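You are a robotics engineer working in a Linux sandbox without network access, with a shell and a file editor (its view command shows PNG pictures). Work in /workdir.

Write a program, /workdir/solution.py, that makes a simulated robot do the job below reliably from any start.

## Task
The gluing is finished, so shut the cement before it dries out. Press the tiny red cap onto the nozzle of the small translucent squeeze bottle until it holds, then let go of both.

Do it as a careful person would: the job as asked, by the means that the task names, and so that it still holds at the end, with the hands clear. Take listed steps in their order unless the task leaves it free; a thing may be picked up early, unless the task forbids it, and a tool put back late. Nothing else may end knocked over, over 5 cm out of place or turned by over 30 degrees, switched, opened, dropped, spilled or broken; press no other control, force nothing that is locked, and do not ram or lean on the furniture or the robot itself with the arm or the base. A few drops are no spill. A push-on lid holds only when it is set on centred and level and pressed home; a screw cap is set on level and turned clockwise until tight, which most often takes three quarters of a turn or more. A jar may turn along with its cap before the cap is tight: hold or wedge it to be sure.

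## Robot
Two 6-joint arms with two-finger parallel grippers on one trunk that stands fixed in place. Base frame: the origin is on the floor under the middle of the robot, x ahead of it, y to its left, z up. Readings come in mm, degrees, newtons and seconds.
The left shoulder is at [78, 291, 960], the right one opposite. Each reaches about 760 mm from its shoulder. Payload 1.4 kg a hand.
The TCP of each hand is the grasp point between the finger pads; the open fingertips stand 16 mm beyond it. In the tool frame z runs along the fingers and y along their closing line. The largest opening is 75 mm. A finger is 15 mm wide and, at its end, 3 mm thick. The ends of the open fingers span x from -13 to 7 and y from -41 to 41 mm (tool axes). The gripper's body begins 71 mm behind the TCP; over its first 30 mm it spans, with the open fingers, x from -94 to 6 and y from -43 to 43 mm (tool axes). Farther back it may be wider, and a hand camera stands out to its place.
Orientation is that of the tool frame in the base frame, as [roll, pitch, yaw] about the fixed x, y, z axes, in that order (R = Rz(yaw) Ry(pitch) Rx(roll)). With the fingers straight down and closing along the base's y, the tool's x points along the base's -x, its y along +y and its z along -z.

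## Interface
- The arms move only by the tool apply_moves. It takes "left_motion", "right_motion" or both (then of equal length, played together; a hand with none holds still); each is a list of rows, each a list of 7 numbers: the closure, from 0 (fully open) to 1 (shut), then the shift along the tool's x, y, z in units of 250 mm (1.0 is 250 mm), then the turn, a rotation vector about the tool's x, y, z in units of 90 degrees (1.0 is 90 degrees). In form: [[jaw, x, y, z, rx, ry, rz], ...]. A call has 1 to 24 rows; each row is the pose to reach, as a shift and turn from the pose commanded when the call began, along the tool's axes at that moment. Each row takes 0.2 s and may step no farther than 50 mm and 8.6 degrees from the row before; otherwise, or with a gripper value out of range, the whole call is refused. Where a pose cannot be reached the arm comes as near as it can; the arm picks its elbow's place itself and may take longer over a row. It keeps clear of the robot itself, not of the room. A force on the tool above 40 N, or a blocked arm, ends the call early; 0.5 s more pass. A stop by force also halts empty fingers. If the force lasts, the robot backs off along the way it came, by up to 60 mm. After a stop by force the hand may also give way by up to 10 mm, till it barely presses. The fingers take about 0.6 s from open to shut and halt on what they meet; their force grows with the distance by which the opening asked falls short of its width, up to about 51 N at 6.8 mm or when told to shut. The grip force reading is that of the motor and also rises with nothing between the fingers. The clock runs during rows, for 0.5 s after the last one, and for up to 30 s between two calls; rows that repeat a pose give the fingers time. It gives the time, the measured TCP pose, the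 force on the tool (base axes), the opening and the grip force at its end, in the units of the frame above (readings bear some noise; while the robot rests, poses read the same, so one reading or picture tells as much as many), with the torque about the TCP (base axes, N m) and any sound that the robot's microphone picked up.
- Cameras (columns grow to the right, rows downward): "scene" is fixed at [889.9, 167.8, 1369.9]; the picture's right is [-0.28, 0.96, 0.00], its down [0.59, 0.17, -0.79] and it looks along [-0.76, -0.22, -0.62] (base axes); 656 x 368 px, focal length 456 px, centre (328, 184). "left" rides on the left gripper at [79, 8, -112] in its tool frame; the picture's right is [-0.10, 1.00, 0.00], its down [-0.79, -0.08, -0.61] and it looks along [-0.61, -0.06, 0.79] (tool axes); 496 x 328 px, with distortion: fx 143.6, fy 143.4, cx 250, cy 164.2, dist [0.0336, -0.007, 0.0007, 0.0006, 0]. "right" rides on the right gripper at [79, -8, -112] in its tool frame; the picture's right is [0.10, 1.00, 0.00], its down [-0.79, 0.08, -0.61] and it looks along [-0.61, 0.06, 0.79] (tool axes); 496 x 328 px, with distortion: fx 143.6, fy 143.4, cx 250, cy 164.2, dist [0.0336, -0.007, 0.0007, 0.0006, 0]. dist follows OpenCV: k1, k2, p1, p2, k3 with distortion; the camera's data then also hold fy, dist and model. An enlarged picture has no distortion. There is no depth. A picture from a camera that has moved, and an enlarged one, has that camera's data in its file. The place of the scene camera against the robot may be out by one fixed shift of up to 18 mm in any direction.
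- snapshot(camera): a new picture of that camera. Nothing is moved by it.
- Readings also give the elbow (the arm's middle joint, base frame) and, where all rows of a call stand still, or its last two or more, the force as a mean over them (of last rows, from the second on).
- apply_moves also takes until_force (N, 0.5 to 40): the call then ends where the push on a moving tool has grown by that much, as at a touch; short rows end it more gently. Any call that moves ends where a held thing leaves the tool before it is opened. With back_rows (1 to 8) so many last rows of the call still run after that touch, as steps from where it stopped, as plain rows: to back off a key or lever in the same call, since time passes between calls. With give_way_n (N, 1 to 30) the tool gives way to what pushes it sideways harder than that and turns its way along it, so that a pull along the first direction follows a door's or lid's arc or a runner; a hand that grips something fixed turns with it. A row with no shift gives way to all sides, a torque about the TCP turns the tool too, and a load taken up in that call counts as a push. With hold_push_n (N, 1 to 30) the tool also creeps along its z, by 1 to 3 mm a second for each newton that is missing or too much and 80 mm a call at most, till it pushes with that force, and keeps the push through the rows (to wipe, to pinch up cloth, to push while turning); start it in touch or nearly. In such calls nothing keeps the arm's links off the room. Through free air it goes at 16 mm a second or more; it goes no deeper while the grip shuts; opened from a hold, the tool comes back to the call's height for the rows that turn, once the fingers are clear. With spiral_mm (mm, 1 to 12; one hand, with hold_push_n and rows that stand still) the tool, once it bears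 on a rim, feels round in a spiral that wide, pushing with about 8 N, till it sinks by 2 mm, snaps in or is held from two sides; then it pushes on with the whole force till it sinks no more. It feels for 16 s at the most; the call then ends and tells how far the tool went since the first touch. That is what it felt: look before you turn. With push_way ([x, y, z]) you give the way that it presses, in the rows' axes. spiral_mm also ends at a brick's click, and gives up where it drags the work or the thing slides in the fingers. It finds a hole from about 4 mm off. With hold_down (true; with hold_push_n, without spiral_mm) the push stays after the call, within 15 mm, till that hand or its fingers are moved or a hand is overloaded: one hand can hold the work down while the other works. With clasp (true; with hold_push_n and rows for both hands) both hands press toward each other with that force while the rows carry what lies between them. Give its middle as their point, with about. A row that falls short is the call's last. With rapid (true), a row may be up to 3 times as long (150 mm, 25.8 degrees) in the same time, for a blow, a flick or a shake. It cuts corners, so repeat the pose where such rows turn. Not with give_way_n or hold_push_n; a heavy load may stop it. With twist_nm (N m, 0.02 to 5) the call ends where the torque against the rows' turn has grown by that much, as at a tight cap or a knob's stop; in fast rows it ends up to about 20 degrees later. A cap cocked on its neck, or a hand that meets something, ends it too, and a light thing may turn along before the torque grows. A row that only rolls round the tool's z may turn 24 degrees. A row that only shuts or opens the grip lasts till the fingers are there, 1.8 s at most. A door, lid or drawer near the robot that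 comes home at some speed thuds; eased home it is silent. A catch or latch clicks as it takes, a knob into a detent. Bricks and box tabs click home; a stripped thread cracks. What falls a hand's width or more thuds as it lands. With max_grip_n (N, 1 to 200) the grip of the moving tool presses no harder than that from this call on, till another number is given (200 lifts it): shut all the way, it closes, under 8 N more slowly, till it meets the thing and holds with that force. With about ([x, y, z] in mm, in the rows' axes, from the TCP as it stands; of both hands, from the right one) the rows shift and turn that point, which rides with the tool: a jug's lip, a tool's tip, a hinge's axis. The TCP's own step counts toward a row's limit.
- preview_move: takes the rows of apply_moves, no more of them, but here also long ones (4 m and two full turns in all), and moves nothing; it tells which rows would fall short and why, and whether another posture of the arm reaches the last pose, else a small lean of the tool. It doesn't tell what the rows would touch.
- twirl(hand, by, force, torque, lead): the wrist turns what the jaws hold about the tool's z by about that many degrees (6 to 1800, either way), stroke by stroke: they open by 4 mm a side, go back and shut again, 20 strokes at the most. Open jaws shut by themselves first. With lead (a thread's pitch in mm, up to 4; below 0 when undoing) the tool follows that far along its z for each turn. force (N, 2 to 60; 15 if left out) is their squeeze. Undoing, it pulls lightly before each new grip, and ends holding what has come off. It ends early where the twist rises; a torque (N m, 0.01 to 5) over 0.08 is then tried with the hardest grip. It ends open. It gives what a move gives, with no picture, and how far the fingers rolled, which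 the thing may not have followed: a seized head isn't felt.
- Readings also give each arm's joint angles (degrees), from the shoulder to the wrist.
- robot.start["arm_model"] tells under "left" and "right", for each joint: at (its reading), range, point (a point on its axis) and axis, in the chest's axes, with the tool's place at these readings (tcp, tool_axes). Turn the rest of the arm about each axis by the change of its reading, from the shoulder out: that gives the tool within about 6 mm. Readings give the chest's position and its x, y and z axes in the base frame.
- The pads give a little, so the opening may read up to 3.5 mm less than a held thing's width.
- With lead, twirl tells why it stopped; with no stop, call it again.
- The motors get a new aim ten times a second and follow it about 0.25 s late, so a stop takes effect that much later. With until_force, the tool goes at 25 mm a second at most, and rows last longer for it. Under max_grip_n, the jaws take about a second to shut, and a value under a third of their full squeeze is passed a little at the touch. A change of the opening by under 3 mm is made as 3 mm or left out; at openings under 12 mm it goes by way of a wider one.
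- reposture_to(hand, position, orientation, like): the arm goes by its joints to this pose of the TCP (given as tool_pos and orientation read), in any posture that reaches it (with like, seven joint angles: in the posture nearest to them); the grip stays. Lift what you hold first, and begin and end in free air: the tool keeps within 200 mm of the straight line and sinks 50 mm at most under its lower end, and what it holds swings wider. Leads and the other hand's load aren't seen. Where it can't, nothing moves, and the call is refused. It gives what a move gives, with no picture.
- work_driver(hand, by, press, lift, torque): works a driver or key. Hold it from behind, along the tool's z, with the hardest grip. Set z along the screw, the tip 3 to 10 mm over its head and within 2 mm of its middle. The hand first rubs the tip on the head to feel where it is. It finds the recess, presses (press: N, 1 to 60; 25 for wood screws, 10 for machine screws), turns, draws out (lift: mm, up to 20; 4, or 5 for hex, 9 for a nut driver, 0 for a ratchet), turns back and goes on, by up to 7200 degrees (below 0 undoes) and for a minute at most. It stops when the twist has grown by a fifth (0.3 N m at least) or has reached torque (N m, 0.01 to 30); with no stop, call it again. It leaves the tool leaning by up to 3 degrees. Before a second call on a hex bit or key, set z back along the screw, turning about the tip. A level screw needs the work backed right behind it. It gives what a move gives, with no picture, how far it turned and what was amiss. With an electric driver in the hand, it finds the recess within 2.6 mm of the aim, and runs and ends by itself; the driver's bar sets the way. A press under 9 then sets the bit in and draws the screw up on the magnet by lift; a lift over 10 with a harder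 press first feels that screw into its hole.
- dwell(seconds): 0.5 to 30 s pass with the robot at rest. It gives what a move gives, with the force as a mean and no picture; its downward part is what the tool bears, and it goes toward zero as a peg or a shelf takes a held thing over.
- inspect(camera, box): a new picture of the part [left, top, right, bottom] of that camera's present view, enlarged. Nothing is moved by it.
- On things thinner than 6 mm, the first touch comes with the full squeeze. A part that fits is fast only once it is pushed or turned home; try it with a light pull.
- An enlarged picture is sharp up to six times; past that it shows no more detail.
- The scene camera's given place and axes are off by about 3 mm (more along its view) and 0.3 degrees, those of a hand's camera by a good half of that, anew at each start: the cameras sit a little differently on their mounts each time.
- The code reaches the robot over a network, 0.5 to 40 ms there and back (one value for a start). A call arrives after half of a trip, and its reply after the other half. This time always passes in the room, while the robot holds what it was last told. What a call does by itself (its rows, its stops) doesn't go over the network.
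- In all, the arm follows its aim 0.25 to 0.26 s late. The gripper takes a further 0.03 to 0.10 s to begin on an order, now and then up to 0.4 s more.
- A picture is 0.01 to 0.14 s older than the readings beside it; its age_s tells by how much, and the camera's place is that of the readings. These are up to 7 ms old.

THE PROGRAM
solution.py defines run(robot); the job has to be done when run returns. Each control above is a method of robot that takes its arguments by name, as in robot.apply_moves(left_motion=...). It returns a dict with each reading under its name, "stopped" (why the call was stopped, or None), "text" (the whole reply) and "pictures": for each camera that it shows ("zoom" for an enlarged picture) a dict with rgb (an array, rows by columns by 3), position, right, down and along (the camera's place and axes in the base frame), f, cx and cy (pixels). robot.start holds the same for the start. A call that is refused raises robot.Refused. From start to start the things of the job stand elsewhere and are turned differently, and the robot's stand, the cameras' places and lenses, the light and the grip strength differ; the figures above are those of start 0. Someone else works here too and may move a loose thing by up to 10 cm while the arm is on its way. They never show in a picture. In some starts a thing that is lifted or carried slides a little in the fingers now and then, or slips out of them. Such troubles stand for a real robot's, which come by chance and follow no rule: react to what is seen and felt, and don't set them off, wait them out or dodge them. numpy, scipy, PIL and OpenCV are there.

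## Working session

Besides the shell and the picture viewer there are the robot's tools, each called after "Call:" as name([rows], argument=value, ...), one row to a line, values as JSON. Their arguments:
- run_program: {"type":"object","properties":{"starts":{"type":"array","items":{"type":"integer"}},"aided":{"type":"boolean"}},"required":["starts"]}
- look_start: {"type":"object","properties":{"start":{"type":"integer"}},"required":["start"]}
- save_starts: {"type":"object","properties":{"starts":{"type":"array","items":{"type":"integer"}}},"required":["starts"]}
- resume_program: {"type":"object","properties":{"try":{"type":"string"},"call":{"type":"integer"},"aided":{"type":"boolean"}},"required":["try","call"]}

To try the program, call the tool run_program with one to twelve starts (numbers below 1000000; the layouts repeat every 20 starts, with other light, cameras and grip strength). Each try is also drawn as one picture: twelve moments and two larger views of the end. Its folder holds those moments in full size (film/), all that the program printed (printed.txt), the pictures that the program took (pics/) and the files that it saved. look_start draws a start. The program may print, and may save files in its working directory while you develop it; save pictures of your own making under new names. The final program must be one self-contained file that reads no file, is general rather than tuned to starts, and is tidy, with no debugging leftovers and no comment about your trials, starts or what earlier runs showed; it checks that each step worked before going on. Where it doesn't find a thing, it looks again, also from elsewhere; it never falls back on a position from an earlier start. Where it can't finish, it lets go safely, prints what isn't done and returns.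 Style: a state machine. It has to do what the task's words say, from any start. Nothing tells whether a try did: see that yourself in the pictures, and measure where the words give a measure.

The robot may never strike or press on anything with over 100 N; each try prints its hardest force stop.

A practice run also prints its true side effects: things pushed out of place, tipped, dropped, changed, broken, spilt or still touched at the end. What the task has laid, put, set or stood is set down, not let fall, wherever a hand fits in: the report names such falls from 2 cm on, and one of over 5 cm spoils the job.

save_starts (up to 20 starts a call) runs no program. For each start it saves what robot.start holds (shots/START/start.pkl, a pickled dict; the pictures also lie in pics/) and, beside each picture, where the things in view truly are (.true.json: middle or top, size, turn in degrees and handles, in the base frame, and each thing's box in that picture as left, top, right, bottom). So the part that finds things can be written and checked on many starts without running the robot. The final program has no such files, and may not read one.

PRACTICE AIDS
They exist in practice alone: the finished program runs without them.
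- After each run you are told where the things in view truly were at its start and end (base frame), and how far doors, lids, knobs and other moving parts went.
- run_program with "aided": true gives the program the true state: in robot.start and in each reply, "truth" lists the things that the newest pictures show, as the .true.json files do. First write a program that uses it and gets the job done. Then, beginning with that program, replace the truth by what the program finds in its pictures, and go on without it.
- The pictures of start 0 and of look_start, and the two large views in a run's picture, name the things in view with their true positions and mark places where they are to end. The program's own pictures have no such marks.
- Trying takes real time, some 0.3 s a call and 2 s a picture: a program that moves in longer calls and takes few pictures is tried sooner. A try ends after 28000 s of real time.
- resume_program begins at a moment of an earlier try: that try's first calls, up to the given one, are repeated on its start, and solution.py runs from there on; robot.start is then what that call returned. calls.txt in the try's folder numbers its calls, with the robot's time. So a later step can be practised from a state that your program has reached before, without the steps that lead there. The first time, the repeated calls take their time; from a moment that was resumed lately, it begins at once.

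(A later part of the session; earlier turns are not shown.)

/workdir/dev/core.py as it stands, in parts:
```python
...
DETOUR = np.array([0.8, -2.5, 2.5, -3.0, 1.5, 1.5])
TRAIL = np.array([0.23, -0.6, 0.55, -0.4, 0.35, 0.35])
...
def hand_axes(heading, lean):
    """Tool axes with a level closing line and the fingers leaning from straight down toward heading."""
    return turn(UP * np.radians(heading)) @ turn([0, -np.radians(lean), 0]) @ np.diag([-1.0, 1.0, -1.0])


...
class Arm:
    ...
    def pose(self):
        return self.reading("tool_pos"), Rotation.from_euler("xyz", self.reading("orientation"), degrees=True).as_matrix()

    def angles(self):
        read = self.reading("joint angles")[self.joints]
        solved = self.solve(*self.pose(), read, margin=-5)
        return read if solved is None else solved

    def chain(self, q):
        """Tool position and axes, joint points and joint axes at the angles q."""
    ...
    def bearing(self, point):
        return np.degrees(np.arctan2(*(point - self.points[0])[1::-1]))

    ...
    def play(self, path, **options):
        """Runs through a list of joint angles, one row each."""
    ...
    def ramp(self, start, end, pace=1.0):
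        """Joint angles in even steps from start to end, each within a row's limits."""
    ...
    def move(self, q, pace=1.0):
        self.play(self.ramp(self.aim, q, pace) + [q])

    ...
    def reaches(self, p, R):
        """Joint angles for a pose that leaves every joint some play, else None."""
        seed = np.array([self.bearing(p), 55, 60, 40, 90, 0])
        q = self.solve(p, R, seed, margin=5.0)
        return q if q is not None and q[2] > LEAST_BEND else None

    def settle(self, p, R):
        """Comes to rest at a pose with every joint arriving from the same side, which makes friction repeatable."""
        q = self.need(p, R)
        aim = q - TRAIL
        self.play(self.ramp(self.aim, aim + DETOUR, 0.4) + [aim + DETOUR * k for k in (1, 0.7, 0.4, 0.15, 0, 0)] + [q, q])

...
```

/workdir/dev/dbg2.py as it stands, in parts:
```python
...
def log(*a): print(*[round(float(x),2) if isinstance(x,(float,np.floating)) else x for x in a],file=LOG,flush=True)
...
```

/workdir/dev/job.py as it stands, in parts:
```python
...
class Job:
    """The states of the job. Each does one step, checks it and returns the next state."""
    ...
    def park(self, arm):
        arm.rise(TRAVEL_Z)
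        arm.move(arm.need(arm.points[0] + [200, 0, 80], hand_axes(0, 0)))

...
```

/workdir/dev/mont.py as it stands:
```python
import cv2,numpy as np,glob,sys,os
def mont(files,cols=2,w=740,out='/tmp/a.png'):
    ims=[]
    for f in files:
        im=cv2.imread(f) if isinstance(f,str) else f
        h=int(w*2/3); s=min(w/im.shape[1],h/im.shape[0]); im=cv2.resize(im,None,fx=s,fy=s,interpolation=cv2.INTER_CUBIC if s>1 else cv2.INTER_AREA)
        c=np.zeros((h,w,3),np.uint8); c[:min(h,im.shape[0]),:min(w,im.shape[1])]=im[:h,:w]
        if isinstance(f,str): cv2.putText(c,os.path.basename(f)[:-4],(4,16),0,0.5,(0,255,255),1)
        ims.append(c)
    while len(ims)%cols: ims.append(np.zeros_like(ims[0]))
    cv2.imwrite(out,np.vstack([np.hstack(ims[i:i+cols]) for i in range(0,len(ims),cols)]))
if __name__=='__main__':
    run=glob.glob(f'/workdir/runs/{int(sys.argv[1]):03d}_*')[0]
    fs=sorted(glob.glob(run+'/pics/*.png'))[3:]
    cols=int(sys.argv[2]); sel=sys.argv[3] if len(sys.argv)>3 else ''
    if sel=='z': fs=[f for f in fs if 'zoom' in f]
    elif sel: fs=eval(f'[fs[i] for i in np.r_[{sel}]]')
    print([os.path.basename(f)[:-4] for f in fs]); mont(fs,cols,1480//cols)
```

```bash
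cd /workdir; cat dev/job.py; cat dev/dbg2.py; cat dev/build.py; cat dev/lg.sh; cat dev/pic.py; ls
```

```text
def red_patches(view, place):
    """Middles of the red patches that have about the cap's size; place tells where a pixel's thing is."""
    red = (cv2.GaussianBlur(view.redness(), (0, 0), 0.7) > 0.45).astype(np.uint8)
    _, _, stats, centres = cv2.connectedComponentsWithStats(red)
    middles = [place(centre) for centre in centres[1:]]
    return [p for p, area in zip(middles, stats[1:, 4]) if 12 < area / view.scale(p) ** 2 < 260]


def measure_cap(camera, guess, within):
    """The cap that stands within so many mm of guess, from an enlarged picture; None if there is none."""
    view = camera.zoom(guess.middle, 2 * within + 20)
    if view is None:
        return None
    middles = red_patches(view, lambda pixel: view.at_depth(pixel, guess.middle))
    for middle in sorted(middles, key=lambda p: np.linalg.norm(p - guess.middle))[:3]:
        cap = fit_cap(view, guess.moved(middle - guess.middle), range_sd=20, tilt_sd=0.07)
        log("   cap", camera.name, bd(cap))  #D
        if cap.match > 0.65 and abs(view.depth(cap.middle) / view.depth(middle) - 1) < 0.2:
            return cap
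    return None


def measure_bottle(camera, guess, within):
    """The bottle within so many mm of guess, from an enlarged picture; None if there is none."""
    view = camera.zoom(guess.middle + 4 * UP, 2 * within + 90)
    if view is None:
        return None
    sight = unit(guess.middle - view.position)
    across = unit(np.cross(sight, UP))
    for foot, score in spot_bottles(view, guess.foot, np.array([across, np.cross(across, sight)]), within, 1.5)[:2]:
        bottle = fit_bottle(view, Body(BOTTLE, foot, guess.axis), (10, 8, 5, 3, 2, 2), range_sd=15)
        bore, contrast = find_bore(view, bottle.top, bottle.axis, 3)
        log("   bottle", camera.name, score, bd(bottle), contrast, (bore - view.project(bottle.top)) / view.scale(bottle.top))  #D
        if bottle.match > 0.6 and angle_between(bottle.axis, UP) < 12:
            return fit_bottle(view, bottle, (3, 2, 2), pin=bore) if contrast > 0.1 else bottle
    return None


def on_table(body, eye=None):
    """The body stood upright on the table: straight below where it was seen, or along the sight from eye."""
    foot = body.foot if eye is None else eye + (body.foot - eye) * (TABLE_Z - eye[2]) / (body.foot[2] - eye[2])
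    return Body(body.profile, [foot[0], foot[1], TABLE_Z], UP, body.match)


def room_from_bottle(bottle, centres, radii):
    """The least distance between some balls and the bottle."""
    off = centres - bottle.foot
    r, z = np.hypot(off[:, 0], off[:, 1]), off[:, 2]
    return min((np.hypot(np.maximum(r - radius, 0), np.maximum(z - height, 0)) - radii).min()
               for radius, height in ((21, 54), (10, 70), (4, BOTTLE_HEIGHT)))


def grasp_point(cap, R):
    """Where the TCP has to be for the fingertips to take the cap just above its flare."""
    return cap.foot + 3.6 * cap.axis - 0.7 * unit(R[:, 2] * [1, 1, 0]) - R @ CORNER


class Job:
    """The states of the job. Each does one step, checks it and returns the next state."""

    def __init__(self, robot):
        self.robot = robot
        self.scene = Camera(robot, "scene")
        self.arms = [Arm(robot, "right"), Arm(robot, "left")]
        self.worker, self.watcher = self.arms
        self.cap = self.bottle = self.held = None
        self.calibrated = set()

    def park(self, arm):
        arm.rise(TRAVEL_Z)
        arm.move(arm.need(arm.points[0] + [200, 0, 80], hand_axes(0, 0)))

    def search(self, camera):
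        """Looks over the whole table with one camera for whatever is still missing."""
        view = camera.look()
        eye = view.position if camera is self.scene else None
        if self.bottle is None:
            for foot, _ in spot_bottles(view, WORK_AREA, np.eye(3)[:2], 350, 4)[:3]:
                bottle = measure_bottle(camera, Body(BOTTLE, foot), 25)
                if bottle:
                    self.bottle = on_table(bottle, eye)
                    break
        if self.cap is None:
            middles = red_patches(view, lambda pixel: view.at_height(pixel, TABLE_Z + 6))
            middles = [p for p in middles if abs(p - WORK_AREA).max() < 350]
            for middle in sorted(middles, key=lambda p: np.linalg.norm(p - WORK_AREA))[:5]:
                cap = measure_cap(camera, Body(CAP, middle - 6 * UP), 15)
                if cap:
                    self.cap = on_table(cap, eye)
                    break

    def survey(self):
        self.search(self.scene)
        for arm in self.arms:
            if self.cap and self.bottle:
                break
            self.park(self.arms[arm is self.arms[0]])
            for shift in ((80, -50), (-80, 50), (100, 100), (0, -150)):
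                self.overlook(arm, WORK_AREA + [*shift, 0])
                self.search(arm.camera)
                if self.cap and self.bottle:
                    break
        log("survey", bd(self.cap), bd(self.bottle))  #D
        return self.plan if self.cap and self.bottle else None

    def overlook(self, arm, point):
        """Turns the hand's camera on a point of the table from some way off."""
        heading = arm.bearing(point)
        arm.rise(TRAVEL_Z)
        arm.move(arm.need(point - 170 * heading_vector(heading) + 160 * UP, hand_axes(heading, 20)))

    def plan(self):
        options = [(abs(lean - 34) / 5 + abs(swing) / 10 + 2 * index, index, lean, swing)
                   for index in (0, 1) for lean in (22, 28, 34, 38, 42, 46, 49, 52) for swing in range(-60, 61, 10)]
        best = None
        for cost, index, lean, swing in sorted(options):
            arm = self.arms[index]
            heading = arm.bearing(self.cap.foot) + swing
            R, R_nozzle = hand_axes(heading, lean), hand_axes(arm.bearing(self.bottle.foot), lean)
            p = grasp_point(self.cap, R)
            sight = np.linspace(p + R @ arm.camera.position, self.cap.middle, 12)
            room = min(room_from_bottle(self.bottle, p + HAND[:, :3] @ R.T, HAND[:, 3]),
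                       room_from_bottle(self.bottle, sight, 2))
            cost += max(25 - room, 0) / 3
            if room < 8 or (best and cost >= best[0]):
                continue
            spare = [8 * heading_vector(arm.bearing(thing.foot)) for thing in (self.cap, self.bottle)]
            if (arm.reaches(p + spare[0] + 30 * UP, R) is not None
                    and arm.reaches(self.bottle.top + spare[1] + 40 * UP, R_nozzle) is not None):
                best = cost, index, heading, lean, swing, room
        log("plan", best)  #D
        if best is None:
            return None
        _, index, self.heading, self.lean = best[:4]
        self.worker, self.watcher = self.arms[index], self.arms[1 - index]
        return self.approach

    def approach(self):
        arm = self.worker
        self.watcher.gap, arm.gap = 0, OPENING
        self.park(self.watcher)
        self.overlook(arm, self.cap.foot)
        if arm.side not in self.calibrated:
            p, R = arm.pose()
            offset = spot_fingers(arm.camera.zoom(p + R @ CORNER, 75), p, R)
            log("fingers", offset)  #D
            if offset is not None:
                arm.camera.position = arm.camera.position - offset
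                self.calibrated.add(arm.side)
        arm.gap = 24
        R = hand_axes(self.heading, self.lean)
        p = grasp_point(self.cap, R)
        arm.move(arm.need(p + (TRAVEL_Z - p[2]) * (UP - 0.3 * heading_vector(arm.bearing(p))), R))
        cap = measure_cap(arm.camera, self.cap, 50)
        if cap is None:
            self.cap = None
            return self.survey
        self.cap = Body(CAP, cap.foot)
        return self.grasp

    def grasp(self):
        arm, cap = self.worker, self.cap
        R = hand_axes(self.heading, self.lean)
        arm.glide(grasp_point(cap, R) + 40 * UP, R)
        cap = measure_cap(arm.camera, cap, 20)
        if cap is None:
            return self.lose_cap()
        R = turn_between(R[:, 1], unit(R[:, 1] - cap.axis * (cap.axis @ R[:, 1]))) @ R
        sag = np.zeros(3)
        for height in (16, 0, 0, 0, 0):
            aim = grasp_point(cap, R) + height * cap.axis + sag
            arm.settle(aim, R)
            cap = measure_cap(arm.camera, cap, 12)
            if cap is None:
                return self.lose_cap()
            p, R_now = arm.pose()
            sag = aim - p - (R_now - R) @ CORNER
            error = (grasp_point(cap, R_now) - p) @ np.c_[heading_vector(self.heading), R_now[:, 1], UP]
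            log("grasp", height, error, sag)  #D
            if (abs(error) < [1.8, 0.9, 1.0]).all():
                break
        self.held = cap.moved(-R_now.T @ p, R_now.T)
        arm.grip(0, GRIP_FORCE)
        arm.rise(p[2] + 25)
        return self.carry if self.check_hold() else self.lose_cap()

    def lose_cap(self):
        self.cap = self.held = None
        self.worker.rise(TRAVEL_Z)
        return self.survey

    def check_hold(self, view=None):
        """Measures how the cap sits in the fingers; False if it isn't there."""
        p, R = self.worker.pose()
        cap = self.held.moved(p, R)
        view = view or self.worker.camera.zoom(cap.middle, 45)
        cap = fit_cap(view, spot_cap(view, cap, 5), (6, 4, 3, 2, 2), shaded=True, tilt_sd=0.07, range_sd=0.3)
        held = cap.moved(-R.T @ p, R.T)
        log("hold", held.foot, held.foot - self.held.foot, angle_between(held.axis, self.held.axis), bd(cap))  #D
        if cap.match < 0.45 or self.worker.reading("finger_gap") < 4:
            return False
        self.held = held
        return True

    def capping_pose(self, bottle, height):
        """The hand's pose that holds the cap in line with the bottle, its mouth that high over the nozzle."""
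        R = hand_axes(self.worker.bearing(self.bottle.foot), self.lean)
        R = turn_between(R @ self.held.axis, bottle.axis) @ R
        heading = np.degrees(np.arctan2(R[1, 2], R[0, 2]))
        R = turn(bottle.axis * np.radians(self.worker.bearing(self.bottle.foot) - heading)) @ R
        for extra in range(9):
            leaning = turn(-R[:, 1] * np.radians(extra)) @ R
            p = bottle.top + height * bottle.axis - leaning @ self.held.foot
            if self.worker.reaches(p, leaning) is not None:
                log("capping pose extra", extra, np.degrees(np.arccos(-leaning[2, 2])))  #D
                return p, leaning
        raise Setback("the nozzle is out of reach")

    def carry(self):
        arm = self.worker
        arm.rise(TRAVEL_Z)
        p, R = self.capping_pose(self.bottle, 20)
        arm.move(arm.need(p + (TRAVEL_Z - p[2]) * (UP - 0.5 * heading_vector(arm.bearing(p))), R), 0.6)
        if not self.check_hold():
            return self.lose_cap()
        self.seen = measure_bottle(arm.camera, self.bottle, 45)
        if self.seen is None:
            return None
        arm.glide(*self.capping_pose(self.seen, 28))
        self.seen = measure_bottle(arm.camera, self.seen, 20)
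        self.bottle = on_table(self.seen)
        return self.watch

    def viewpoints(self):
        """Joint angles from which the other hand's camera sees the nozzle from the side, the best first."""
        arm, sign = self.watcher, 1 if self.watcher.side == "left" else -1
        worker = self.worker.balls(self.worker.aim)
        for elevation, stereo in ((17, 85), (17, 70), (17, 100), (24, 85), (17, 56), (24, 70), (24, 100), (24, 56)):
            azimuth = self.worker.bearing(self.bottle.foot) + 180 - sign * stereo
            eye = self.bottle.top + 215 * unit(heading_vector(azimuth) + np.tan(np.radians(elevation)) * UP)
            for askew, lean in ((38, 32), (38, 45), (28, 58), (50, 32), (-38, 32), (-38, 45)):
                R = hand_axes(azimuth + 180 + sign * askew, lean)
                q = arm.reaches(eye - R @ arm.camera.position, R)
                if q is None:
                    continue
                ways = [arm.balls(step) for step in arm.ramp(arm.aim, q)]
                apart = min((np.linalg.norm(c[:, None] - worker[0], axis=-1) - r[:, None] - worker[1]).min() for c, r in ways)
                room = min(room_from_bottle(self.bottle, *way) for way in ways)
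                log("viewpoint", elevation, stereo, askew, lean, apart, room, q)  #D
                if apart > 35 and room > 35:
                    yield q
                    break

    def watch(self):
        for q in self.viewpoints():
            self.watcher.move(q)
            self.watched = measure_bottle(self.watcher.camera, self.bottle, 35)
            if self.watched:
                view = self.watcher.camera.last
                behind = self.watched.top + np.array([[x, 0, z] for x in range(-9, 10, 2) for z in range(-2, 16, 2)]) \
                    @ np.array([unit(np.cross(UP, self.watched.top - view.position)), UP, UP])
                red = np.mean(sample(view.redness(), view.project(behind)) > 0.45)
                log("red behind", red)  #D
                if red < 0.03:
                    return self.align
        return None

    def offset(self, height):
        """From the nozzle's tip to the cap's mouth, as both cameras see it; None if either doesn't."""
        rows, values = [], []
        for arm, bottle in ((self.worker, self.seen), (self.watcher, self.watched)):
            view = arm.camera.zoom(bottle.top + 4 * UP, 45)
            bore, contrast = find_bore(view, bottle.top, bottle.axis, 3)
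            tip = view.at_depth(bore, bottle.top)
            if arm is self.worker:
                if not self.check_hold(view):
                    return None
                cap = self.held.moved(*arm.pose())
            else:
                def flare(points, heights):
                    return heights < 7
                cap = spot_cap(view, Body(CAP, tip + height * bottle.axis, bottle.axis), 8, flare)
                cap = fit_cap(view, cap, (2, 2), tilt_sd=0.03, range_sd=0.1, keep=flare)
            level = turn_between(bottle.axis, UP)
            sight = level @ unit(cap.foot - view.position)
            apart = level @ (view.at_depth(view.project(cap.foot), tip) - tip)
            across = unit(np.cross(UP, sight))
            ways = np.array([across, 0.3 * np.cross(sight, across)])
            log("   offset", arm.side, contrast, tip - bottle.top, bd(cap), ways @ apart / [1, .3])  #D
            rows.append(ways)
            values.append(ways @ apart)
        return np.linalg.lstsq(np.vstack(rows), np.concatenate(values), rcond=None)[0]

    def align(self):
        arm = self.worker
        height = 14
        p, R = self.capping_pose(self.seen, height)
        for attempt in range(10):
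            arm.settle(p, R)
            if attempt == 0:
                self.seen = measure_bottle(arm.camera, self.seen, 15)
            offset = self.offset(height)
            if offset is None:
                return self.lose_cap()
            way = self.descent()
            error = offset + (offset[2] + 1) * way / -way[2] + UP
            self.height = offset[2]
            log("align", offset, error, angle_between(self.held.moved(*arm.pose()).axis, self.seen.axis))  #D
            if attempt and np.linalg.norm(error) < 0.45 + 0.03 * attempt and 3 < offset[2] < 9:
                return self.insert
            gain = 1 if attempt < 2 or np.linalg.norm(error) > 1.2 else 0.6
            height = HOVER
            p = p + gain * (way / way[2] * (HOVER + 1) - UP - offset)
        return None

    def levers(self):
        """How the cap's mouth moves (mm) for a degree of each joint."""
        p, R, points, axes = self.worker.chain(self.worker.angles())
        return np.radians(np.cross(axes, p + R @ self.held.foot - points))

    def descent(self):
        return self.levers()[1]

    def insert(self):
        arm = self.worker
        start, rest = arm.pose()[0], arm.aim
        travel = 1.2 + (self.height + SEAT_DEPTH) / -self.descent()[2] + arm.angles()[1] - rest[1]
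        arm.play([rest + np.eye(6)[1] * step for step in np.linspace(0.3, travel, 16)] + [rest + np.eye(6)[1] * travel] * 2)
        depth = start[2] - arm.pose()[0][2] - self.height
        log("insert", travel, arm.pose()[0] - start, depth)  #D
        self.watcher.camera.zoom(self.watched.top, 45)  #D
        if depth > 2:
            return self.press
        arm.rise(start[2] + 10)
        return self.align

    def press(self):
        arm = self.worker
        rest, start = arm.aim, arm.pose()[0]
        give = np.degrees(np.degrees(self.levers()) @ -UP / 1000 / STIFFNESS)
        arm.heard.clear()
        force = 0
        while force < 28 and not any("snap" in sound for sound in arm.heard):
            arm.play([rest + give * (force + step) for step in (0.6, 1.2, 1.8, 2.4, 3, 3, 3)])
            force += 3
            log("press", force, arm.pose()[0] - start)  #D
        snapped = any("snap" in sound for sound in arm.heard)
        self.watcher.camera.zoom(self.watched.top, 45)  #D
        arm.play([rest + give * force * share for share in np.linspace(0.85, 0, 7)] + [rest])
        print("snapped", snapped, force)  #D
        return self.release if snapped else None

    def release(self):
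        arm = self.worker
        arm.play([arm.angles()] * 2)
        arm.grip(26)
        arm.rise(arm.pose()[0][2] + 35)
        self.watcher.camera.zoom(self.watched.top, 45)  #D
        arm.camera.zoom(self.seen.top, 45)  #D
        self.held = None
        self.park(self.watcher)
        self.park(arm)
        return None


def run(robot):
    job = Job(robot)
    state = job.survey
    for _ in range(14):
        log("STATE", state.__name__)  #D
        print(state.__name__, end=" ")  #D
        state = state()
        if state is None:
            break
import pickle, time
np.set_printoptions(precision=2, suppress=True, linewidth=200, legacy='1.25')
LOG=open('log.txt','w')
def log(*a): print(*[round(float(x),2) if isinstance(x,(float,np.floating)) else x for x in a],file=LOG,flush=True)
def tr(r):
    return ' '.join(f"{t['name'][:3]}{t['centre']}t{t['tilt']}" for t in r.get('truth',[]) if 'cement' in t['name'] and 'dish' not in t['name'])
def st(a): return f"  > {a.side} t={a.reply['time']} p={a.reading('tool_pos')} F={a.reading('contact_force')} gap={a.reading('finger_gap')} gf={a.reading('gripper_force')} {tr(a.reply)}"
def snd(r):
    return [l for l in r['text'].split('\n') if not l.startswith(('left','right','chest','time','truth'))] or ''
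def bd(b): return 'None' if b is None else f"{b.foot} tilt{np.degrees(np.arcsin(b.axis[:2]))} m={b.match:.2f}"
VIEWS=[]
def keepview(v):
    d=dict(v.__dict__); d.pop('rgb'); VIEWS.append(d); pickle.dump(VIEWS,open('views.pkl','wb')); log('    pic',len(VIEWS)-1); return v
import sys
final='final' in sys.argv
core=open('/workdir/dev/core.py').read(); job=open('/workdir/dev/job.py').read()
extra=''.join(open(f'/workdir/dev/{a}.py').read() for a in sys.argv[1:] if a!='final')
if final: s=''.join(l for l in (core.rstrip()+'\n\n\n'+job).splitlines(True) if not l.rstrip().endswith('#D'))
else: s=core+'\n'+open('/workdir/dev/dbg2.py').read()+'\n'+job+'\n'+extra
compile(s,'s','exec'); open('/workdir/solution.py','w').write(s); print(s.count('\n'),'lines')
#!/bin/bash
# lg.sh RUN START [from-regex] [n]
f=$(ls -d /workdir/runs/$(printf %03d $1)_start$2)/log.txt
sed -n "/${3:-STATE}/,\$p" $f | grep -v "pic [0-9]\|viewpoint" | sed 's/\.0\([],]\)/\1/g; s/  */ /g; s/\[ /[/g; s/ \]/]/g; s/, /,/g' | head -n ${4:-200} | cut -c1-190
# pic.py COLS RUN_START:idx,idx ... (indices as in log.txt; negative from the end)
import sys,glob,cv2,numpy as np
from mont import mont
ims=[]
for a in sys.argv[2:]:
    r,idx=a.split(':',1); n,s=r.split('_'); fs=sorted(glob.glob(f'/workdir/runs/{int(n):03d}_start{s}/pics/*.png'))[3:]
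    for i in eval(f'np.r_[{idx}]'):
        im=cv2.imread(fs[i]); cv2.putText(im,f'{r}:{i%len(fs)}',(4,24),0,0.8,(0,255,255),2); ims.append(im)
c=int(sys.argv[1]); mont(ims,c,1480//c)
dev
pics
runs
shots
solution.py
start0
```

```bash
cd /workdir; ls runs | tail -20; dev/lg.sh 17 4 "STATE carry" 60; echo ======; dev/lg.sh 17 9 "STATE carry" 60
```

```text
015_start0
015_start13
015_start17
015_start4
015_start5
015_start8
016_start0
016_start2
017_start10
017_start11
017_start12
017_start13
017_start15
017_start3
017_start4
017_start5
017_start6
017_start7
017_start8
017_start9
STATE carry
 > right t=19.7 p=[533.7 -11.1 878.1] F=[0.1 -0.1 -2.5] gap=7.3 gf=40.9 squ[342,26,791]t0 red[535,-15,858]t3 
capping pose extra 0 31.16
 > right t=22.2 p=[331.9 19. 886.2] F=[3.6 3.8 0.5] gap=7.3 gf=40.3 squ[342,26,791]t0 red[336,11,866]t4 
hold [7.36 -0.12 16.45] [-0.1 0.02 0.11] 0.3 [332.87 20.87 868.3] tilt[0.37 0.08] m=0.63
 bottle right 0.93 [340.85 41.61 760.87] tilt[-0.79 -3.43] m=0.67 0.34 [0.3 -0.96]
capping pose extra 0 36.36
 > right t=23.5 p=[335.2 26.1 887.8] F=[1. -0.3 0.3] gap=7.3 gf=40.8 squ[342,26,791]t0 red[340,19,867]t1 
 bottle right 0.94 [340.9 41.28 762.33] tilt[-1.89 -4.57] m=0.71 0.55 [0.26 -0.28]
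STATE watch
 > left t=25.6 p=[295.3 181.3 844.4] F=[2.6 -0.4 1.3] gap=0.0 gf=45.9 squ[342,26,791]t0 red[339,19,867]t1 
 bottle left 0.72 [330.61 39.02 708.51] tilt[5.14 -4.15] m=0.41 0.02 [-3.25 -1.08]
 > left t=27.3 p=[326. 164.2 841.] F=[-0.6 -2.6 1.8] gap=0.0 gf=46.6 squ[342,26,791]t0 red[339,19,867]t1 
 bottle left 0.67 [334.28 42.56 717.27] tilt[4.75 -7.35] m=0.35 0.0 [0.87 0.21]
 bottle left 0.52 [338.73 36.17 738.] tilt[0.95 -1.33] m=0.87 0.09 [-0.15 -0.28]
red behind 0.56
 > left t=29.0 p=[300.9 179.7 862.3] F=[1.1 2.2 -2.9] gap=0.0 gf=46.1 squ[342,26,791]t0 red[339,19,867]t1 
 bottle left 0.66 [329.02 39.96 711.13] tilt[5.8 -2.73] m=0.37 0.03 [0.69 -1.49]
 > left t=30.5 p=[335.9 183.6 864.7] F=[-4.1 -0.3 0.1] gap=0.0 gf=46.0 squ[342,26,791]t0 red[339,19,867]t1 
 bottle left 0.68 [333.18 40.66 714.04] tilt[4.38 -5.31] m=0.38 0.0 [-3.04 -0.97]
 bottle left 0.56 [335.29 38.15 738.36] tilt[1.37 -1.27] m=0.83 0.03 [2.93 -1.18]
red behind 0.0
STATE align
capping pose extra 0 36.38
 > right t=33.0 p=[334.6 29.1 876.9] F=[0.2 -0.1 0.1] gap=7.3 gf=40.6 squ[342,26,791]t0 red[338,24,856]t2 
 bottle right 0.94 [344.59 42.14 756.03] tilt[0.53 -1.7] m=0.51 0.57 [0.87 0.36]
======
STATE carry
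 > left t=23.0 p=[599.2 -85.8 879.9] F=[-1.9 1.1 -2.2] gap=6.5 gf=38.3 squ[613,101,791]t0 red[606,-83,854]t2 
capping pose extra 0 43.83
 > left t=25.5 p=[603.7 106.7 882.5] F=[1.9 -1.5 -0.9] gap=6.4 gf=37.9 squ[613,101,791]t0 red[608,108,860]t8 
hold [9.32 -0.25 18.77] [0.18 0.03 -0.03] 2.34 [609.34 104.84 862.4] tilt[2.85 -1.52] m=0.63
 bottle left 0.79 [636.65 144.81 740.76] tilt[-3.87 1.29] m=0.40 0.02 [1.19 -2.43]
 bottle left 0.65 [616.4 90.56 760.6] tilt[-1.52 4.] m=0.89 0.2 [-0.13 -0.88]
capping pose extra 0 50.42
 > left t=27.2 p=[601.3 103.5 882.3] F=[3.2 -0.6 -1.6] gap=6.5 gf=37.8 squ[613,101,791]t0 red[608,105,859]t0 
 bottle left 0.63 [611.38 88.16 735.77] tilt[6.2 3.57] m=0.38 0.04 [0.82 0.62]
 bottle left 0.62 [615.87 89.52 762.09] tilt[-2.68 4.58] m=0.95 0.38 [0. -0.35]
STATE watch
 > right t=31.1 p=[643.8 -29.1 874.6] F=[3.1 1.9 0.] gap=0.0 gf=39.4 squ[613,101,791]t0 red[608,105,860]t0 
 bottle right 0.83 [620.6 118.19 772.65] tilt[-4.34 -5.72] m=0.87 0.23 [0.24 -0.39]
red behind 0.0
STATE align
capping pose extra 0 50.89
 > left t=33.8 p=[601.8 100.6 880.] F=[-3.3 0.8 0.1] gap=6.4 gf=38.4 squ[613,101,791]t0 red[609,101,858]t2 
 bottle left 0.56 [612.8 91.3 764.15] tilt[3.16 2.16] m=0.48 0.02 [-0.2 -3.56]
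```

```bash
cd /workdir; dev/lg.sh 17 5 "STATE align" 70; echo ======; dev/lg.sh 17 13 "STATE align" 70 | grep -v "hold\|offset"
```

```text
STATE align
capping pose extra 0 34.61
 > right t=29.1 p=[361.5 58.7 872.5] F=[0.6 2. 0.3] gap=7.2 gf=36.2 squ[368,53,791]t0 red[367,55,855]t1 
 bottle right 1.0 [364.89 65.09 757.32] tilt[0.06 -3.83] m=0.96 0.56 [0.17 -0.45]
hold [7.18 0.01 17.] [-0. 0.03 0.08] 0.2 [364.07 61.56 854.45] tilt[-0.42 -4.15] m=0.71
 offset right 0.57 [-0.03 0.01 -0.01] [364.07 61.56 854.45] tilt[-0.42 -4.15] m=0.71 [2.36 13.83]
 offset left 0.46 [0.45 -0.35 1.01] [372.91 47.73 863.35] tilt[-5.12 2.29] m=0.78 [1.02 14.5]
align [-1.25 2.25 15.52] [-3.73 -0.71 0.] 0.13
 > right t=31.7 p=[364.3 58.4 863.4] F=[0.3 1. 0.7] gap=7.2 gf=35.5 squ[368,53,791]t0 red[370,55,846]t1 
hold [7.21 0.02 17.04] [0.03 0.01 0.04] 0.41 [366.81 61.23 845.29] tilt[0.01 -3.72] m=0.72
 offset right 0.4 [-0.35 0.22 -0.07] [366.81 61.23 845.29] tilt[0.01 -3.72] m=0.72 [-0.77 6.45]
 offset left 0.32 [0.51 -0.39 1.16] [373.24 49.62 855.52] tilt[-5.49 2.15] m=0.63 [2.66 6.3]
align [2.22 1.65 6.16] [1.04 0.27 0.] 0.71
 > right t=34.3 p=[362.3 55.4 862.7] F=[-1.3 -1.4 -0.6] gap=7.2 gf=35.6 squ[368,53,791]t0 red[368,52,845]t0 
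hold [7.16 0.03 17.01] [-0.05 0.01 -0.03] 0.05 [364.75 58.23 844.63] tilt[0.28 -3.64] m=0.70
 offset right 0.36 [0.02 0.01 0.05] [364.75 58.23 844.63] tilt[0.28 -3.64] m=0.70 [-0.53 4.06]
 offset left 0.29 [0.58 -0.45 1.3] [373.77 44.48 854.18] tilt[-4.74 2.77] m=0.77 [-1.11 5.52]
align [-0.25 -1.21 5.51] [-1.33 -2.49 0.] 0.95
 > right t=36.8 p=[363.7 58.1 863.5] F=[-2.2 -1.6 -0.5] gap=7.2 gf=35.8 squ[368,53,791]t0 red[370,54,846]t1 
hold [7.18 0. 17.1] [0.02 -0.03 0.09] 0.18 [366.27 60.99 845.36] tilt[-0.16 -3.68] m=0.72
 offset right 0.39 [-0.65 0.39 -0.19] [366.27 60.99 845.36] tilt[-0.16 -3.68] m=0.72 [-0.82 6.42]
 offset left 0.31 [0.61 -0.35 1.45] [373.61 48.23 855.94] tilt[-4.87 3.26] m=0.61 [1.67 6.64]
align [1.66 0.84 6.59] [0.41 -0.63 0.] 0.65
 > right t=39.4 p=[363.3 59.8 862.3] F=[-0.9 -0.5 0.3] gap=7.2 gf=35.7 squ[368,53,791]t0 red[369,56,844]t0 
hold [7.18 0.02 17.09] [-0. 0.01 -0.01] 0.25 [365.77 62.64 844.15] tilt[0.2 -3.3] m=0.71
 offset right 0.36 [-0.28 0.17 -0.08] [365.77 62.64 844.15] tilt[0.2 -3.3] m=0.71 [0.96 5.62]
 offset left 0.29 [0.66 -0.4 1.56] [372.74 50.39 854.61] tilt[-5.35 2.34] m=0.63 [2.88 4.82]
align [0.97 2.87 5.1] [-0.03 1.67 0.] 1.16
 > right t=41.9 p=[362.5 57.6 864.3] F=[0. 0.3 0.] gap=7.2 gf=35.7 squ[368,53,791]t0 red[368,54,846]t1 
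hold [7.21 -0.01 17.11] [0.03 -0.03 0.02] 0.17 [365. 60.4 846.12] tilt[0.1 -3.08] m=0.71
 offset right 0.42 [0.03 -0.02 0.01] [365. 60.4 846.12] tilt[0.1 -3.08] m=0.71 [0.66 6.25]
 offset left 0.4 [0.7 -0.29 1.71] [373.92 46.97 855.97] tilt[-5.2 2.58] m=0.79 [0.76 6.61]
align [-0.06 1. 6.97] [-1.36 -0.53 0.] 1.31
 > right t=44.5 p=[363.8 59.6 863.6] F=[0.8 2.2 0.3] gap=7.2 gf=36.1 squ[368,53,791]t0 red[369,56,845]t1 
hold [7.17 0.01 17.02] [-0.03 0.02 -0.08] 0.02 [366.27 62.44 845.52] tilt[0.12 -3.22] m=0.74
 offset right 0.41 [0.17 -0.07 0.13] [366.27 62.44 845.52] tilt[0.12 -3.22] m=0.74 [0.98 6.68]
 offset left 0.34 [0.74 -0.34 1.81] [373.11 50.62 855.74] tilt[-5.63 2.24] m=0.63 [3.2 5.73]
align [1.14 3.13 6.08] [-0.02 1.77 0.] 1.19
 > right t=47.0 p=[364.8 56.5 862.6] F=[-0.9 -0.2 0.6] gap=7.2 gf=36.6 squ[368,53,791]t0 red[370,53,845]t1 
hold [7.21 0. 17.08] [0.04 -0. 0.05] 0.18 [367.35 59.36 844.46] tilt[0.05 -3.24] m=0.74
 offset right 0.36 [0.1 -0.08 -0.03] [367.35 59.36 844.46] tilt[0.05 -3.24] m=0.74 [-1.81 5.17]
 offset left 0.28 [0.79 -0.34 1.92] [373.65 47.65 855.56] tilt[-5.33 3.04] m=0.66 [1.12 5.86]
align [2.11 -0.21 5.48] [1.03 -1.47 0.] 1.14
 > right t=49.6 p=[362.3 57.2 863.3] F=[-2. -1.1 -0.2] gap=7.2 gf=35.6 squ[368,53,791]t0 red[368,54,845]t1 
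hold [7.19 -0.01 17.11] [-0.02 -0.02 0.04] 0.3 [364.84 60.08 845.14] tilt[-0.07 -3.3] m=0.70
 offset right 0.41 [0.11 -0.23 -0.37] [364.84 60.08 845.14] tilt[-0.07 -3.3] m=0.70 [0.77 5.61]
 offset left 0.29 [0.83 -0.34 2.03] [373.77 47.1 855.59] tilt[-5.21 2.56] m=0.79 [0.72 5.86]
align [-0.18 1.04 6.23] [-1.36 -0.37 0.] 1.04
 > right t=52.1 p=[365.5 59.2 862.6] F=[-1.1 -0.4 -0.6] gap=7.2 gf=35.5 squ[368,53,791]t0 red[371,55,845]t1 
hold [7.17 -0.01 17.12] [-0.02 -0. 0.01] 0.03 [368.01 62. 844.42] tilt[0.01 -3.02] m=0.75
 offset right 0.41 [-0.23 0.15 -0.05] [368.01 62. 844.42] tilt[0.01 -3.02] m=0.75 [-1.14 6.3]
 offset left 0.33 [0.85 -0.3 2.12] [372.91 51.73 856.08] tilt[-5.64 2.18] m=0.63 [3.88 5.6]
align [3.27 2.4 5.28] [2.23 1.18 0.] 1.33
======
STATE align
capping pose extra 0 26.8
 > right t=31.4 p=[512. -110.3 863.9] F=[-2.3 -0.6 -0.7] gap=7.1 gf=29.4 squ[513,-103,791]t0 red[510,-105,858]t5 
 bottle right 1.0 [508.49 -105.32 746.14] tilt[3.54 -1.42] m=0.92 0.34 [0.32 -0.73]
align [-2.67 -1.63 18.91] [-7.16 -3.42 0.] 3.1
 > right t=34.1 p=[514.4 -108.6 849.8] F=[-4.9 -0.9 0.] gap=6.8 gf=25.7 squ[513,-103,791]t0 red[512,-104,843]t5 
align [-3.86 1.77 4.39] [-5.23 1.22 0.] 1.98
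 > right t=36.6 p=[522.2 -108.4 851.] F=[0.6 -0.1 0.5] gap=6.8 gf=26.0 squ[513,-103,791]t0 red[520,-103,844]t5 
align [6.8 -0.14 4.89] [5.34 -0.71 0.] 2.48
 > right t=39.2 p=[515.5 -106.8 852.8] F=[3.4 2. 0.5] gap=6.8 gf=26.2 squ[513,-103,791]t0 red[513,-102,846]t6 
align [0.02 1.61 6.86] [-1.92 0.83 0.] 2.43
 > right t=41.8 p=[518.2 -109.6 851.1] F=[-0.2 0. 0.5] gap=6.8 gf=26.0 squ[513,-103,791]t0 red[516,-105,844]t5 
align [2.95 -1.2 5.15] [1.42 -1.81 0.] 2.33
 > right t=44.3 p=[517.3 -106.7 852.9] F=[1.1 1.4 0.6] gap=6.8 gf=25.9 squ[513,-103,791]t0 red[515,-102,846]t6 
align [1.91 1.66 6.9] [-0.03 0.88 0.] 2.9
 > right t=46.9 p=[515.8 -106.6 851.8] F=[3.6 1.1 -0.1] gap=6.8 gf=25.9 squ[513,-103,791]t0 red[514,-102,845]t5 
align [0.97 1.14 5.63] [-0.67 0.48 0.] 2.61
 > right t=49.5 p=[518.6 -107.5 851.9] F=[1. 1.8 1.5] gap=6.8 gf=25.5 squ[513,-103,791]t0 red[516,-103,845]t6 
align [3.21 0.88 5.77] [1.54 0.22 0.] 2.93
 > right t=52.0 p=[516.1 -107.7 852.6] F=[-5.4 -2.3 0.7] gap=6.8 gf=25.6 squ[513,-103,791]t0 red[514,-103,846]t6 
align [0.76 0.21 6.7] [-1.13 -0.55 0.] 2.88
 > right t=54.6 p=[516.9 -107.2 852.3] F=[1.6 0.6 0.2] gap=6.8 gf=25.5 squ[513,-103,791]t0 red[514,-102,845]t6 
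align [1.36 1.67 6.33] [-0.45 0.94 0.] 3.04
```

```bash
cd /workdir; cat > dev/x1.py <<'EOF'
def run(robot):
    job=Job(robot); arm=job.worker
    job.park(job.watcher); arm.gap=10
    rng=np.random.default_rng(0)
    D=DETOUR
    profs={'cur':lambda q:[q-TRAIL+D*k for k in (1,.7,.4,.15,0,0)]+[q,q],
     'norelax':lambda q:[q-TRAIL+D*k for k in (1,.7,.4,.15,0,0)],
     'fast':lambda q:[q-TRAIL+D*k for k in (1,1,.5,0,0,0)],
     'step':lambda q:[q-TRAIL+D*k for k in (1,1,0,0,0)],
     'slow':lambda q:[q-TRAIL+D*k for k in np.r_[1,np.linspace(1,0,12),0,0]],
     'dither':lambda q:[q+D*k for k in (1,1,-.7,-.7,.5,.5,-.35,-.35,.25,.25,-.17,-.17,.1,.1,0,0)]}
    for P in ([365,58,890.],[560,-60,890.]):
        P=np.array(P); R=hand_axes(arm.bearing(P),35); q0=arm.reaches(P,R); arm.move(q0); log('Q',q0)
        for name,f in profs.items():
            E=[];T=[]
            for i in range(8):
                q=q0+rng.uniform(-.25,.25,6)
                path=f(q); arm.play(arm.ramp(arm.aim,path[0],0.4)+path)
                a=arm.angles(); E.append(a-q); T.append(arm.pose()[0]-arm.chain(q)[0])
            E=np.array(E);T=np.array(T)
            log('RES',name,E.mean(0),E.std(0),T.std(0))
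EOF
python3 dev/build.py x1
```

```text
922 lines
```

Call:
run_program(starts=[5,13,1])

```text
start 5: the program ran to its end; ended at 271 s after 99 calls; force stops 0; side effects: none; picture: runs/018_start5/film.png
truly, at the start (base frame, mm): squeeze bottle of plastic cement middle [368.0, 53.0, 791.0], turned -22.0 degrees; square yellow-rimmed tray middle [469.0, 275.0, 760.0], turned -42.0 degrees
truly, at the end (base frame, mm): squeeze bottle of plastic cement middle [368.0, 53.0, 791.0], turned -22.0 degrees; red cap of the cement bottle middle [573.0, -120.0, 756.0], turned -45.0 degrees; cone peg middle [694.0, -77.0, 752.0], turned -165.0 degrees; plain-headed moulding middle [688.0, 20.0, 754.0], turned -20.0 degrees; cone peg middle [716.0, -100.0, 752.0], turned 115.0 degrees; cone peg middle [726.0, -79.0, 752.0], turned 70.0 degrees; clear cement dish middle [762.0, -5.0, 753.0], turned -45.0 degrees; square yellow-rimmed tray middle [469.0, 275.0, 760.0], turned -42.0 degrees; black-headed moulding middle [844.0, -156.0, 754.0], turned 105.0 degrees; black-headed moulding middle [838.0, -176.0, 754.0], turned 155.0 degrees; black-headed moulding middle [840.0, -196.0, 754.0], turned -165.0 degrees; black-headed moulding middle [851.0, -215.0, 754.0], turned -115.0 degrees; gas lighter middle [897.0, 43.0, 755.0], turned 157.0 degrees; sponge middle [339.0, 622.0, 769.0]; mobile phone middle [612.0, 429.0, 754.0], turned 23.0 degrees

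start 13: the program ran to its end; ended at 272 s after 99 calls; force stops 0; side effects: none; picture: runs/018_start13/film.png
truly, at the start (base frame, mm): squeeze bottle of plastic cement middle [513.0, -103.0, 791.0], turned -153.0 degrees; square yellow-rimmed tray middle [469.0, 275.0, 760.0], turned -42.0 degrees; red cap of the cement bottle middle [573.0, -120.0, 756.0], turned -45.0 degrees
truly, at the end (base frame, mm): squeeze bottle of plastic cement middle [513.0, -103.0, 791.0], turned -153.0 degrees; red cap of the cement bottle middle [573.0, -120.0, 756.0], turned -45.0 degrees; cone peg middle [694.0, -78.0, 752.0], turned -165.0 degrees; cone peg middle [697.0, -52.0, 752.0], turned -25.0 degrees; plain-headed moulding middle [688.0, 19.0, 754.0], turned -20.0 degrees; cone peg middle [707.0, -69.0, 752.0], turned -155.0 degrees; cone peg middle [712.0, -84.0, 752.0], turned 15.0 degrees; cone peg middle [716.0, -100.0, 752.0], turned 115.0 degrees; clear cement dish middle [762.0, -5.0, 753.0], turned -45.0 degrees; square yellow-rimmed tray middle [469.0, 275.0, 760.0], turned -42.0 degrees; black-headed moulding middle [844.0, -156.0, 754.0], turned 105.0 degrees; black-headed moulding middle [838.0, -176.0, 754.0], turned 155.0 degrees; black-headed moulding middle [840.0, -197.0, 754.0], turned -165.0 degrees; black-headed moulding middle [851.0, -216.0, 754.0], turned -115.0 degrees; gas lighter middle [897.0, 42.0, 755.0], turned 157.0 degrees; sponge middle [339.0, 622.0, 769.0]

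start 1: the program ran to its end; ended at 270 s after 99 calls; force stops 0; side effects: none; picture: runs/018_start1/film.png
truly, at the start (base frame, mm): squeeze bottle of plastic cement middle [409.0, -22.0, 791.0], turned 127.0 degrees; red cap of the cement bottle middle [573.0, -49.0, 756.0], turned -45.0 degrees; square yellow-rimmed tray middle [469.0, 346.0, 760.0], turned -42.0 degrees
truly, at the end (base frame, mm): squeeze bottle of plastic cement middle [409.0, -22.0, 791.0], turned 127.0 degrees; red cap of the cement bottle middle [573.0, -49.0, 756.0], turned -45.0 degrees; plain-headed moulding middle [688.0, 90.0, 754.0], turned -20.0 degrees; clear cement dish middle [762.0, 66.0, 753.0], turned -45.0 degrees; square yellow-rimmed tray middle [469.0, 346.0, 760.0], turned -42.0 degrees; black-headed moulding middle [851.0, -145.0, 754.0], turned -115.0 degrees; gas lighter middle [897.0, 113.0, 755.0], turned 157.0 degrees
```

```bash
cd /workdir; for s in 5 13 1; do grep "^RES\|^Q" runs/018_start$s/log.txt | sed 's/  */ /g'; echo; done
```

```text
Q [49.55 25.07 98.92 21. 89.99 -0. ]
RES cur [ 0.07 -0.2 0.1 -0.05 0.08 0.11] [0.06 0.18 0.25 0.25 0.07 0.11] [0.5 0.75 0.88]
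RES norelax [-0.03 -0.02 -0.03 0.02 -0.03 0.04] [0.07 0.21 0.35 0.27 0.1 0.14] [0.66 0.55 0.5 ]
RES fast [-0.02 -0.08 -0.2 -0.01 -0.15 -0.05] [0.07 0.15 0.3 0.25 0.12 0.1 ] [0.5 0.76 0.79]
RES step [-0.01 -0.3 0.36 -0.19 -0.11 0.09] [0.11 0.16 0.17 0.17 0.09 0.13] [0.74 0.59 0.9 ]
RES slow [-0.04 -0.05 0.06 -0.04 -0.05 0.03] [0.08 0.12 0.2 0.17 0.14 0.12] [0.57 0.58 0.47]
RES dither [ 0.07 -0.05 0.26 -0.19 0.1 0.1 ] [0.1 0.16 0.28 0.3 0.08 0.12] [0.9 0.54 1.12]
Q [25.62 44.02 68.4 32.58 89.99 -0. ]
RES cur [ 0.05 -0.23 -0.14 0.08 0.03 0.06] [0.06 0.1 0.28 0.3 0.06 0.13] [0.53 0.55 0.94]
RES norelax [-0.06 -0.17 0.02 0.03 0.05 -0.04] [0.08 0.2 0.34 0.23 0.08 0.15] [0.56 0.73 0.47]
RES fast [-0.07 -0.42 0.1 -0.15 -0.04 -0.01] [0.07 0.17 0.29 0.24 0.12 0.1 ] [0.5 0.5 1.29]
RES step [-0.07 -0.46 0.1 0.02 -0.09 -0. ] [0.09 0.19 0.36 0.24 0.13 0.15] [0.73 0.83 0.47]
RES slow [-0.08 -0.24 0.01 0.12 -0.02 0.09] [0.09 0.25 0.41 0.29 0.2 0.15] [0.61 0.57 0.69]
RES dither [ 0.02 0.07 0.17 -0.04 0.07 0.12] [0.08 0.24 0.27 0.18 0.12 0.1 ] [0.56 0.85 2. ]

Q [49.53 25.07 98.91 21.02 90. 0.01]
RES cur [-0.04 -0.14 0.08 -0.07 0.03 -0.07] [0.05 0.16 0.2 0.23 0.11 0.14] [0.51 0.45 0.62]
RES norelax [-0.11 -0.06 0.02 -0.04 0.01 0.08] [0.09 0.14 0.14 0.22 0.11 0.12] [0.71 0.34 0.67]
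RES fast [-0.05 -0.21 0.16 -0.24 -0.1 -0.08] [0.09 0.16 0.25 0.22 0.16 0.08] [0.47 0.37 0.56]
RES step [-0.01 -0.08 -0.06 0.05 -0.14 0.03] [0.11 0.17 0.19 0.12 0.16 0.16] [0.97 0.52 0.96]
RES slow [-0.1 0.01 -0.02 -0.05 -0.02 0.01] [0.09 0.1 0.13 0.16 0.13 0.15] [0.46 0.64 0.38]
RES dither [-0. 0.06 0.21 -0.16 -0.07 0.03] [0.06 0.12 0.2 0.08 0.11 0.06] [0.7 0.81 1.33]
Q [25.61 44.08 68.29 32.64 90. 0.01]
RES cur [ 0.07 -0.19 0.12 -0.18 0.17 0.04] [0.08 0.13 0.22 0.17 0.14 0.09] [0.48 0.62 1.09]
RES norelax [-0.06 -0.19 0.02 -0.06 0.07 -0.03] [0.09 0.14 0.32 0.22 0.13 0.12] [0.57 0.59 1.15]
RES fast [-0. -0.31 0.02 -0.01 0.11 -0.01] [0.1 0.27 0.41 0.3 0.14 0.13] [0.65 0.97 1.36]
RES step [ 0.01 -0.21 -0.02 -0.02 -0.01 -0.01] [0.09 0.13 0.34 0.23 0.13 0.09] [1.02 0.76 1.83]
RES slow [-0.06 -0.17 0.07 -0.03 -0.01 0.01] [0.1 0.12 0.32 0.24 0.21 0.08] [0.45 0.65 0.74]
RES dither [-0.01 0.03 0.12 0.02 0.03 0.05] [0.06 0.13 0.24 0.2 0.09 0.06] [0.55 0.63 1.94]

Q [49.56 25.1 98.86 21.04 90. -0. ]
RES cur [ 0.07 -0.09 -0.03 0. 0.08 0.15] [0.06 0.09 0.15 0.15 0.1 0.09] [0.69 0.55 0.58]
RES norelax [-0.02 0.04 -0.16 0.07 0.02 -0.02] [0.06 0.17 0.23 0.21 0.12 0.15] [0.32 0.38 0.49]
RES fast [ 0.03 -0.02 -0.09 0.01 -0.02 -0.04] [0.04 0.16 0.26 0.2 0.08 0.11] [0.42 0.55 0.59]
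RES step [-0.03 -0.15 -0.1 0.1 -0.15 -0.07] [0.09 0.19 0.36 0.29 0.17 0.1 ] [0.69 0.8 0.91]
RES slow [-0.02 0.01 -0.14 0.21 0.02 -0.03] [0.07 0.12 0.18 0.22 0.12 0.11] [0.34 0.3 0.51]
RES dither [ 0.02 -0.05 0.07 -0.06 0.08 0.11] [0.05 0.14 0.17 0.18 0.09 0.11] [0.5 1.04 0.94]
Q [25.63 44.06 68.3 32.64 90. -0. ]
RES cur [ 0.04 -0.34 0.04 -0.02 0.08 0.06] [0.07 0.13 0.2 0.12 0.15 0.07] [0.61 0.47 0.6 ]
RES norelax [-0.05 -0.12 -0.21 0.24 0.04 0.02] [0.05 0.12 0.21 0.22 0.07 0.13] [0.51 0.43 0.58]
RES fast [-0.01 -0.26 -0.14 0.09 0. 0. ] [0.06 0.18 0.33 0.19 0.12 0.06] [0.59 0.7 1.23]
RES step [-0.01 -0.41 0.18 -0.09 -0.02 0.08] [0.08 0.09 0.29 0.32 0.12 0.05] [0.79 0.45 1.01]
RES slow [-0.06 -0.23 -0.03 0.1 0.08 0.02] [0.1 0.16 0.31 0.29 0.2 0.1 ] [0.53 0.32 0.37]
RES dither [-0.05 0.1 0.08 0.04 0.14 0.04] [0.08 0.17 0.31 0.29 0.12 0.11] [0.8 0.65 1.82]
```

```bash
cd /workdir; cat > dev/x2.py <<'EOF'
def run(robot):
    job=Job(robot); arm=job.worker
    job.park(job.watcher); arm.gap=10
    P=np.array([480,0,890.]); R=hand_axes(arm.bearing(P),35); q0=arm.reaches(P,R); arm.move(q0); log('Q',q0)
    for j,step in ((0,.04),(1,.1),(2,.1),(3,.12),(4,.1)):
        arm.settle(P,R)
        p,_,pts,ax=arm.chain(q0); lev=np.radians(np.cross(ax[j],p-pts[j])); L=np.linalg.norm(lev)
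        p0=arm.pose()[0]; base=arm.aim.copy(); out=[]; other=[]
        for k in list(range(1,19))+list(range(17,-7,-1)):
            arm.play([base+np.eye(6)[j]*step*k]); d=arm.pose()[0]-p0; out.append(d@lev/L); other.append(np.linalg.norm(d-lev*(d@lev)/L**2))
        log('RES',j,'lever',L,'step mm',L*step,'\nRES',np.round(out,1).tolist(),'\nRES other',np.round(max(other),1))
EOF
python3 dev/build.py x2
```

```text
912 lines
```

Call:
run_program(starts=[5,13])

```text
start 5: the program ran to its end; ended at 170 s after 217 calls; force stops 0; side effects: none; picture: runs/019_start5/film.png
truly, at the start (base frame, mm): squeeze bottle of plastic cement middle [368.0, 53.0, 791.0], turned -22.0 degrees; square yellow-rimmed tray middle [469.0, 275.0, 760.0], turned -42.0 degrees
truly, at the end (base frame, mm): squeeze bottle of plastic cement middle [368.0, 53.0, 791.0], turned -22.0 degrees; red cap of the cement bottle middle [573.0, -120.0, 756.0], turned -45.0 degrees; plain-headed moulding middle [688.0, 20.0, 754.0], turned -20.0 degrees; cone peg middle [694.0, -77.0, 752.0], turned -165.0 degrees; cone peg middle [716.0, -100.0, 752.0], turned 115.0 degrees; cone peg middle [726.0, -79.0, 752.0], turned 70.0 degrees; square yellow-rimmed tray middle [469.0, 275.0, 760.0], turned -42.0 degrees; clear cement dish middle [762.0, -5.0, 753.0], turned -45.0 degrees; sponge middle [339.0, 622.0, 769.0]; black-headed moulding middle [844.0, -156.0, 754.0], turned 105.0 degrees; black-headed moulding middle [838.0, -176.0, 754.0], turned 155.0 degrees; black-headed moulding middle [859.0, -135.0, 754.0], turned -155.0 degrees; black-headed moulding middle [840.0, -196.0, 754.0], turned -165.0 degrees; black-headed moulding middle [880.0, -124.0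, 754.0], turned 85.0 degrees; gas lighter middle [897.0, 43.0, 755.0], turned 157.0 degrees; black-headed moulding middle [851.0, -215.0, 754.0], turned -115.0 degrees

start 13: the program ran to its end; ended at 171 s after 217 calls; force stops 0; side effects: none; picture: runs/019_start13/film.png
truly, at the start (base frame, mm): squeeze bottle of plastic cement middle [513.0, -103.0, 791.0], turned -153.0 degrees; square yellow-rimmed tray middle [469.0, 275.0, 760.0], turned -42.0 degrees; red cap of the cement bottle middle [573.0, -120.0, 756.0], turned -45.0 degrees
truly, at the end (base frame, mm): squeeze bottle of plastic cement middle [513.0, -103.0, 791.0], turned -153.0 degrees; red cap of the cement bottle middle [573.0, -120.0, 756.0], turned -45.0 degrees; plain-headed moulding middle [688.0, 19.0, 754.0], turned -20.0 degrees; cone peg middle [697.0, -52.0, 752.0], turned -25.0 degrees; cone peg middle [694.0, -78.0, 752.0], turned -165.0 degrees; cone peg middle [706.0, -41.0, 752.0], turned 55.0 degrees; cone peg middle [707.0, -69.0, 752.0], turned -155.0 degrees; cone peg middle [712.0, -84.0, 752.0], turned 15.0 degrees; cone peg middle [716.0, -100.0, 752.0], turned 115.0 degrees; cone peg middle [726.0, -79.0, 752.0], turned 70.0 degrees; square yellow-rimmed tray middle [469.0, 275.0, 760.0], turned -42.0 degrees; clear cement dish middle [762.0, -5.0, 753.0], turned -45.0 degrees; sponge middle [339.0, 622.0, 769.0]; black-headed moulding middle [844.0, -156.0, 754.0], turned 105.0 degrees; black-headed moulding middle [838.0, -176.0, 754.0], turned 155.0 degrees; black-headed moulding middle [859.0, -136.0, 754.0], turned -155.0 degrees
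```

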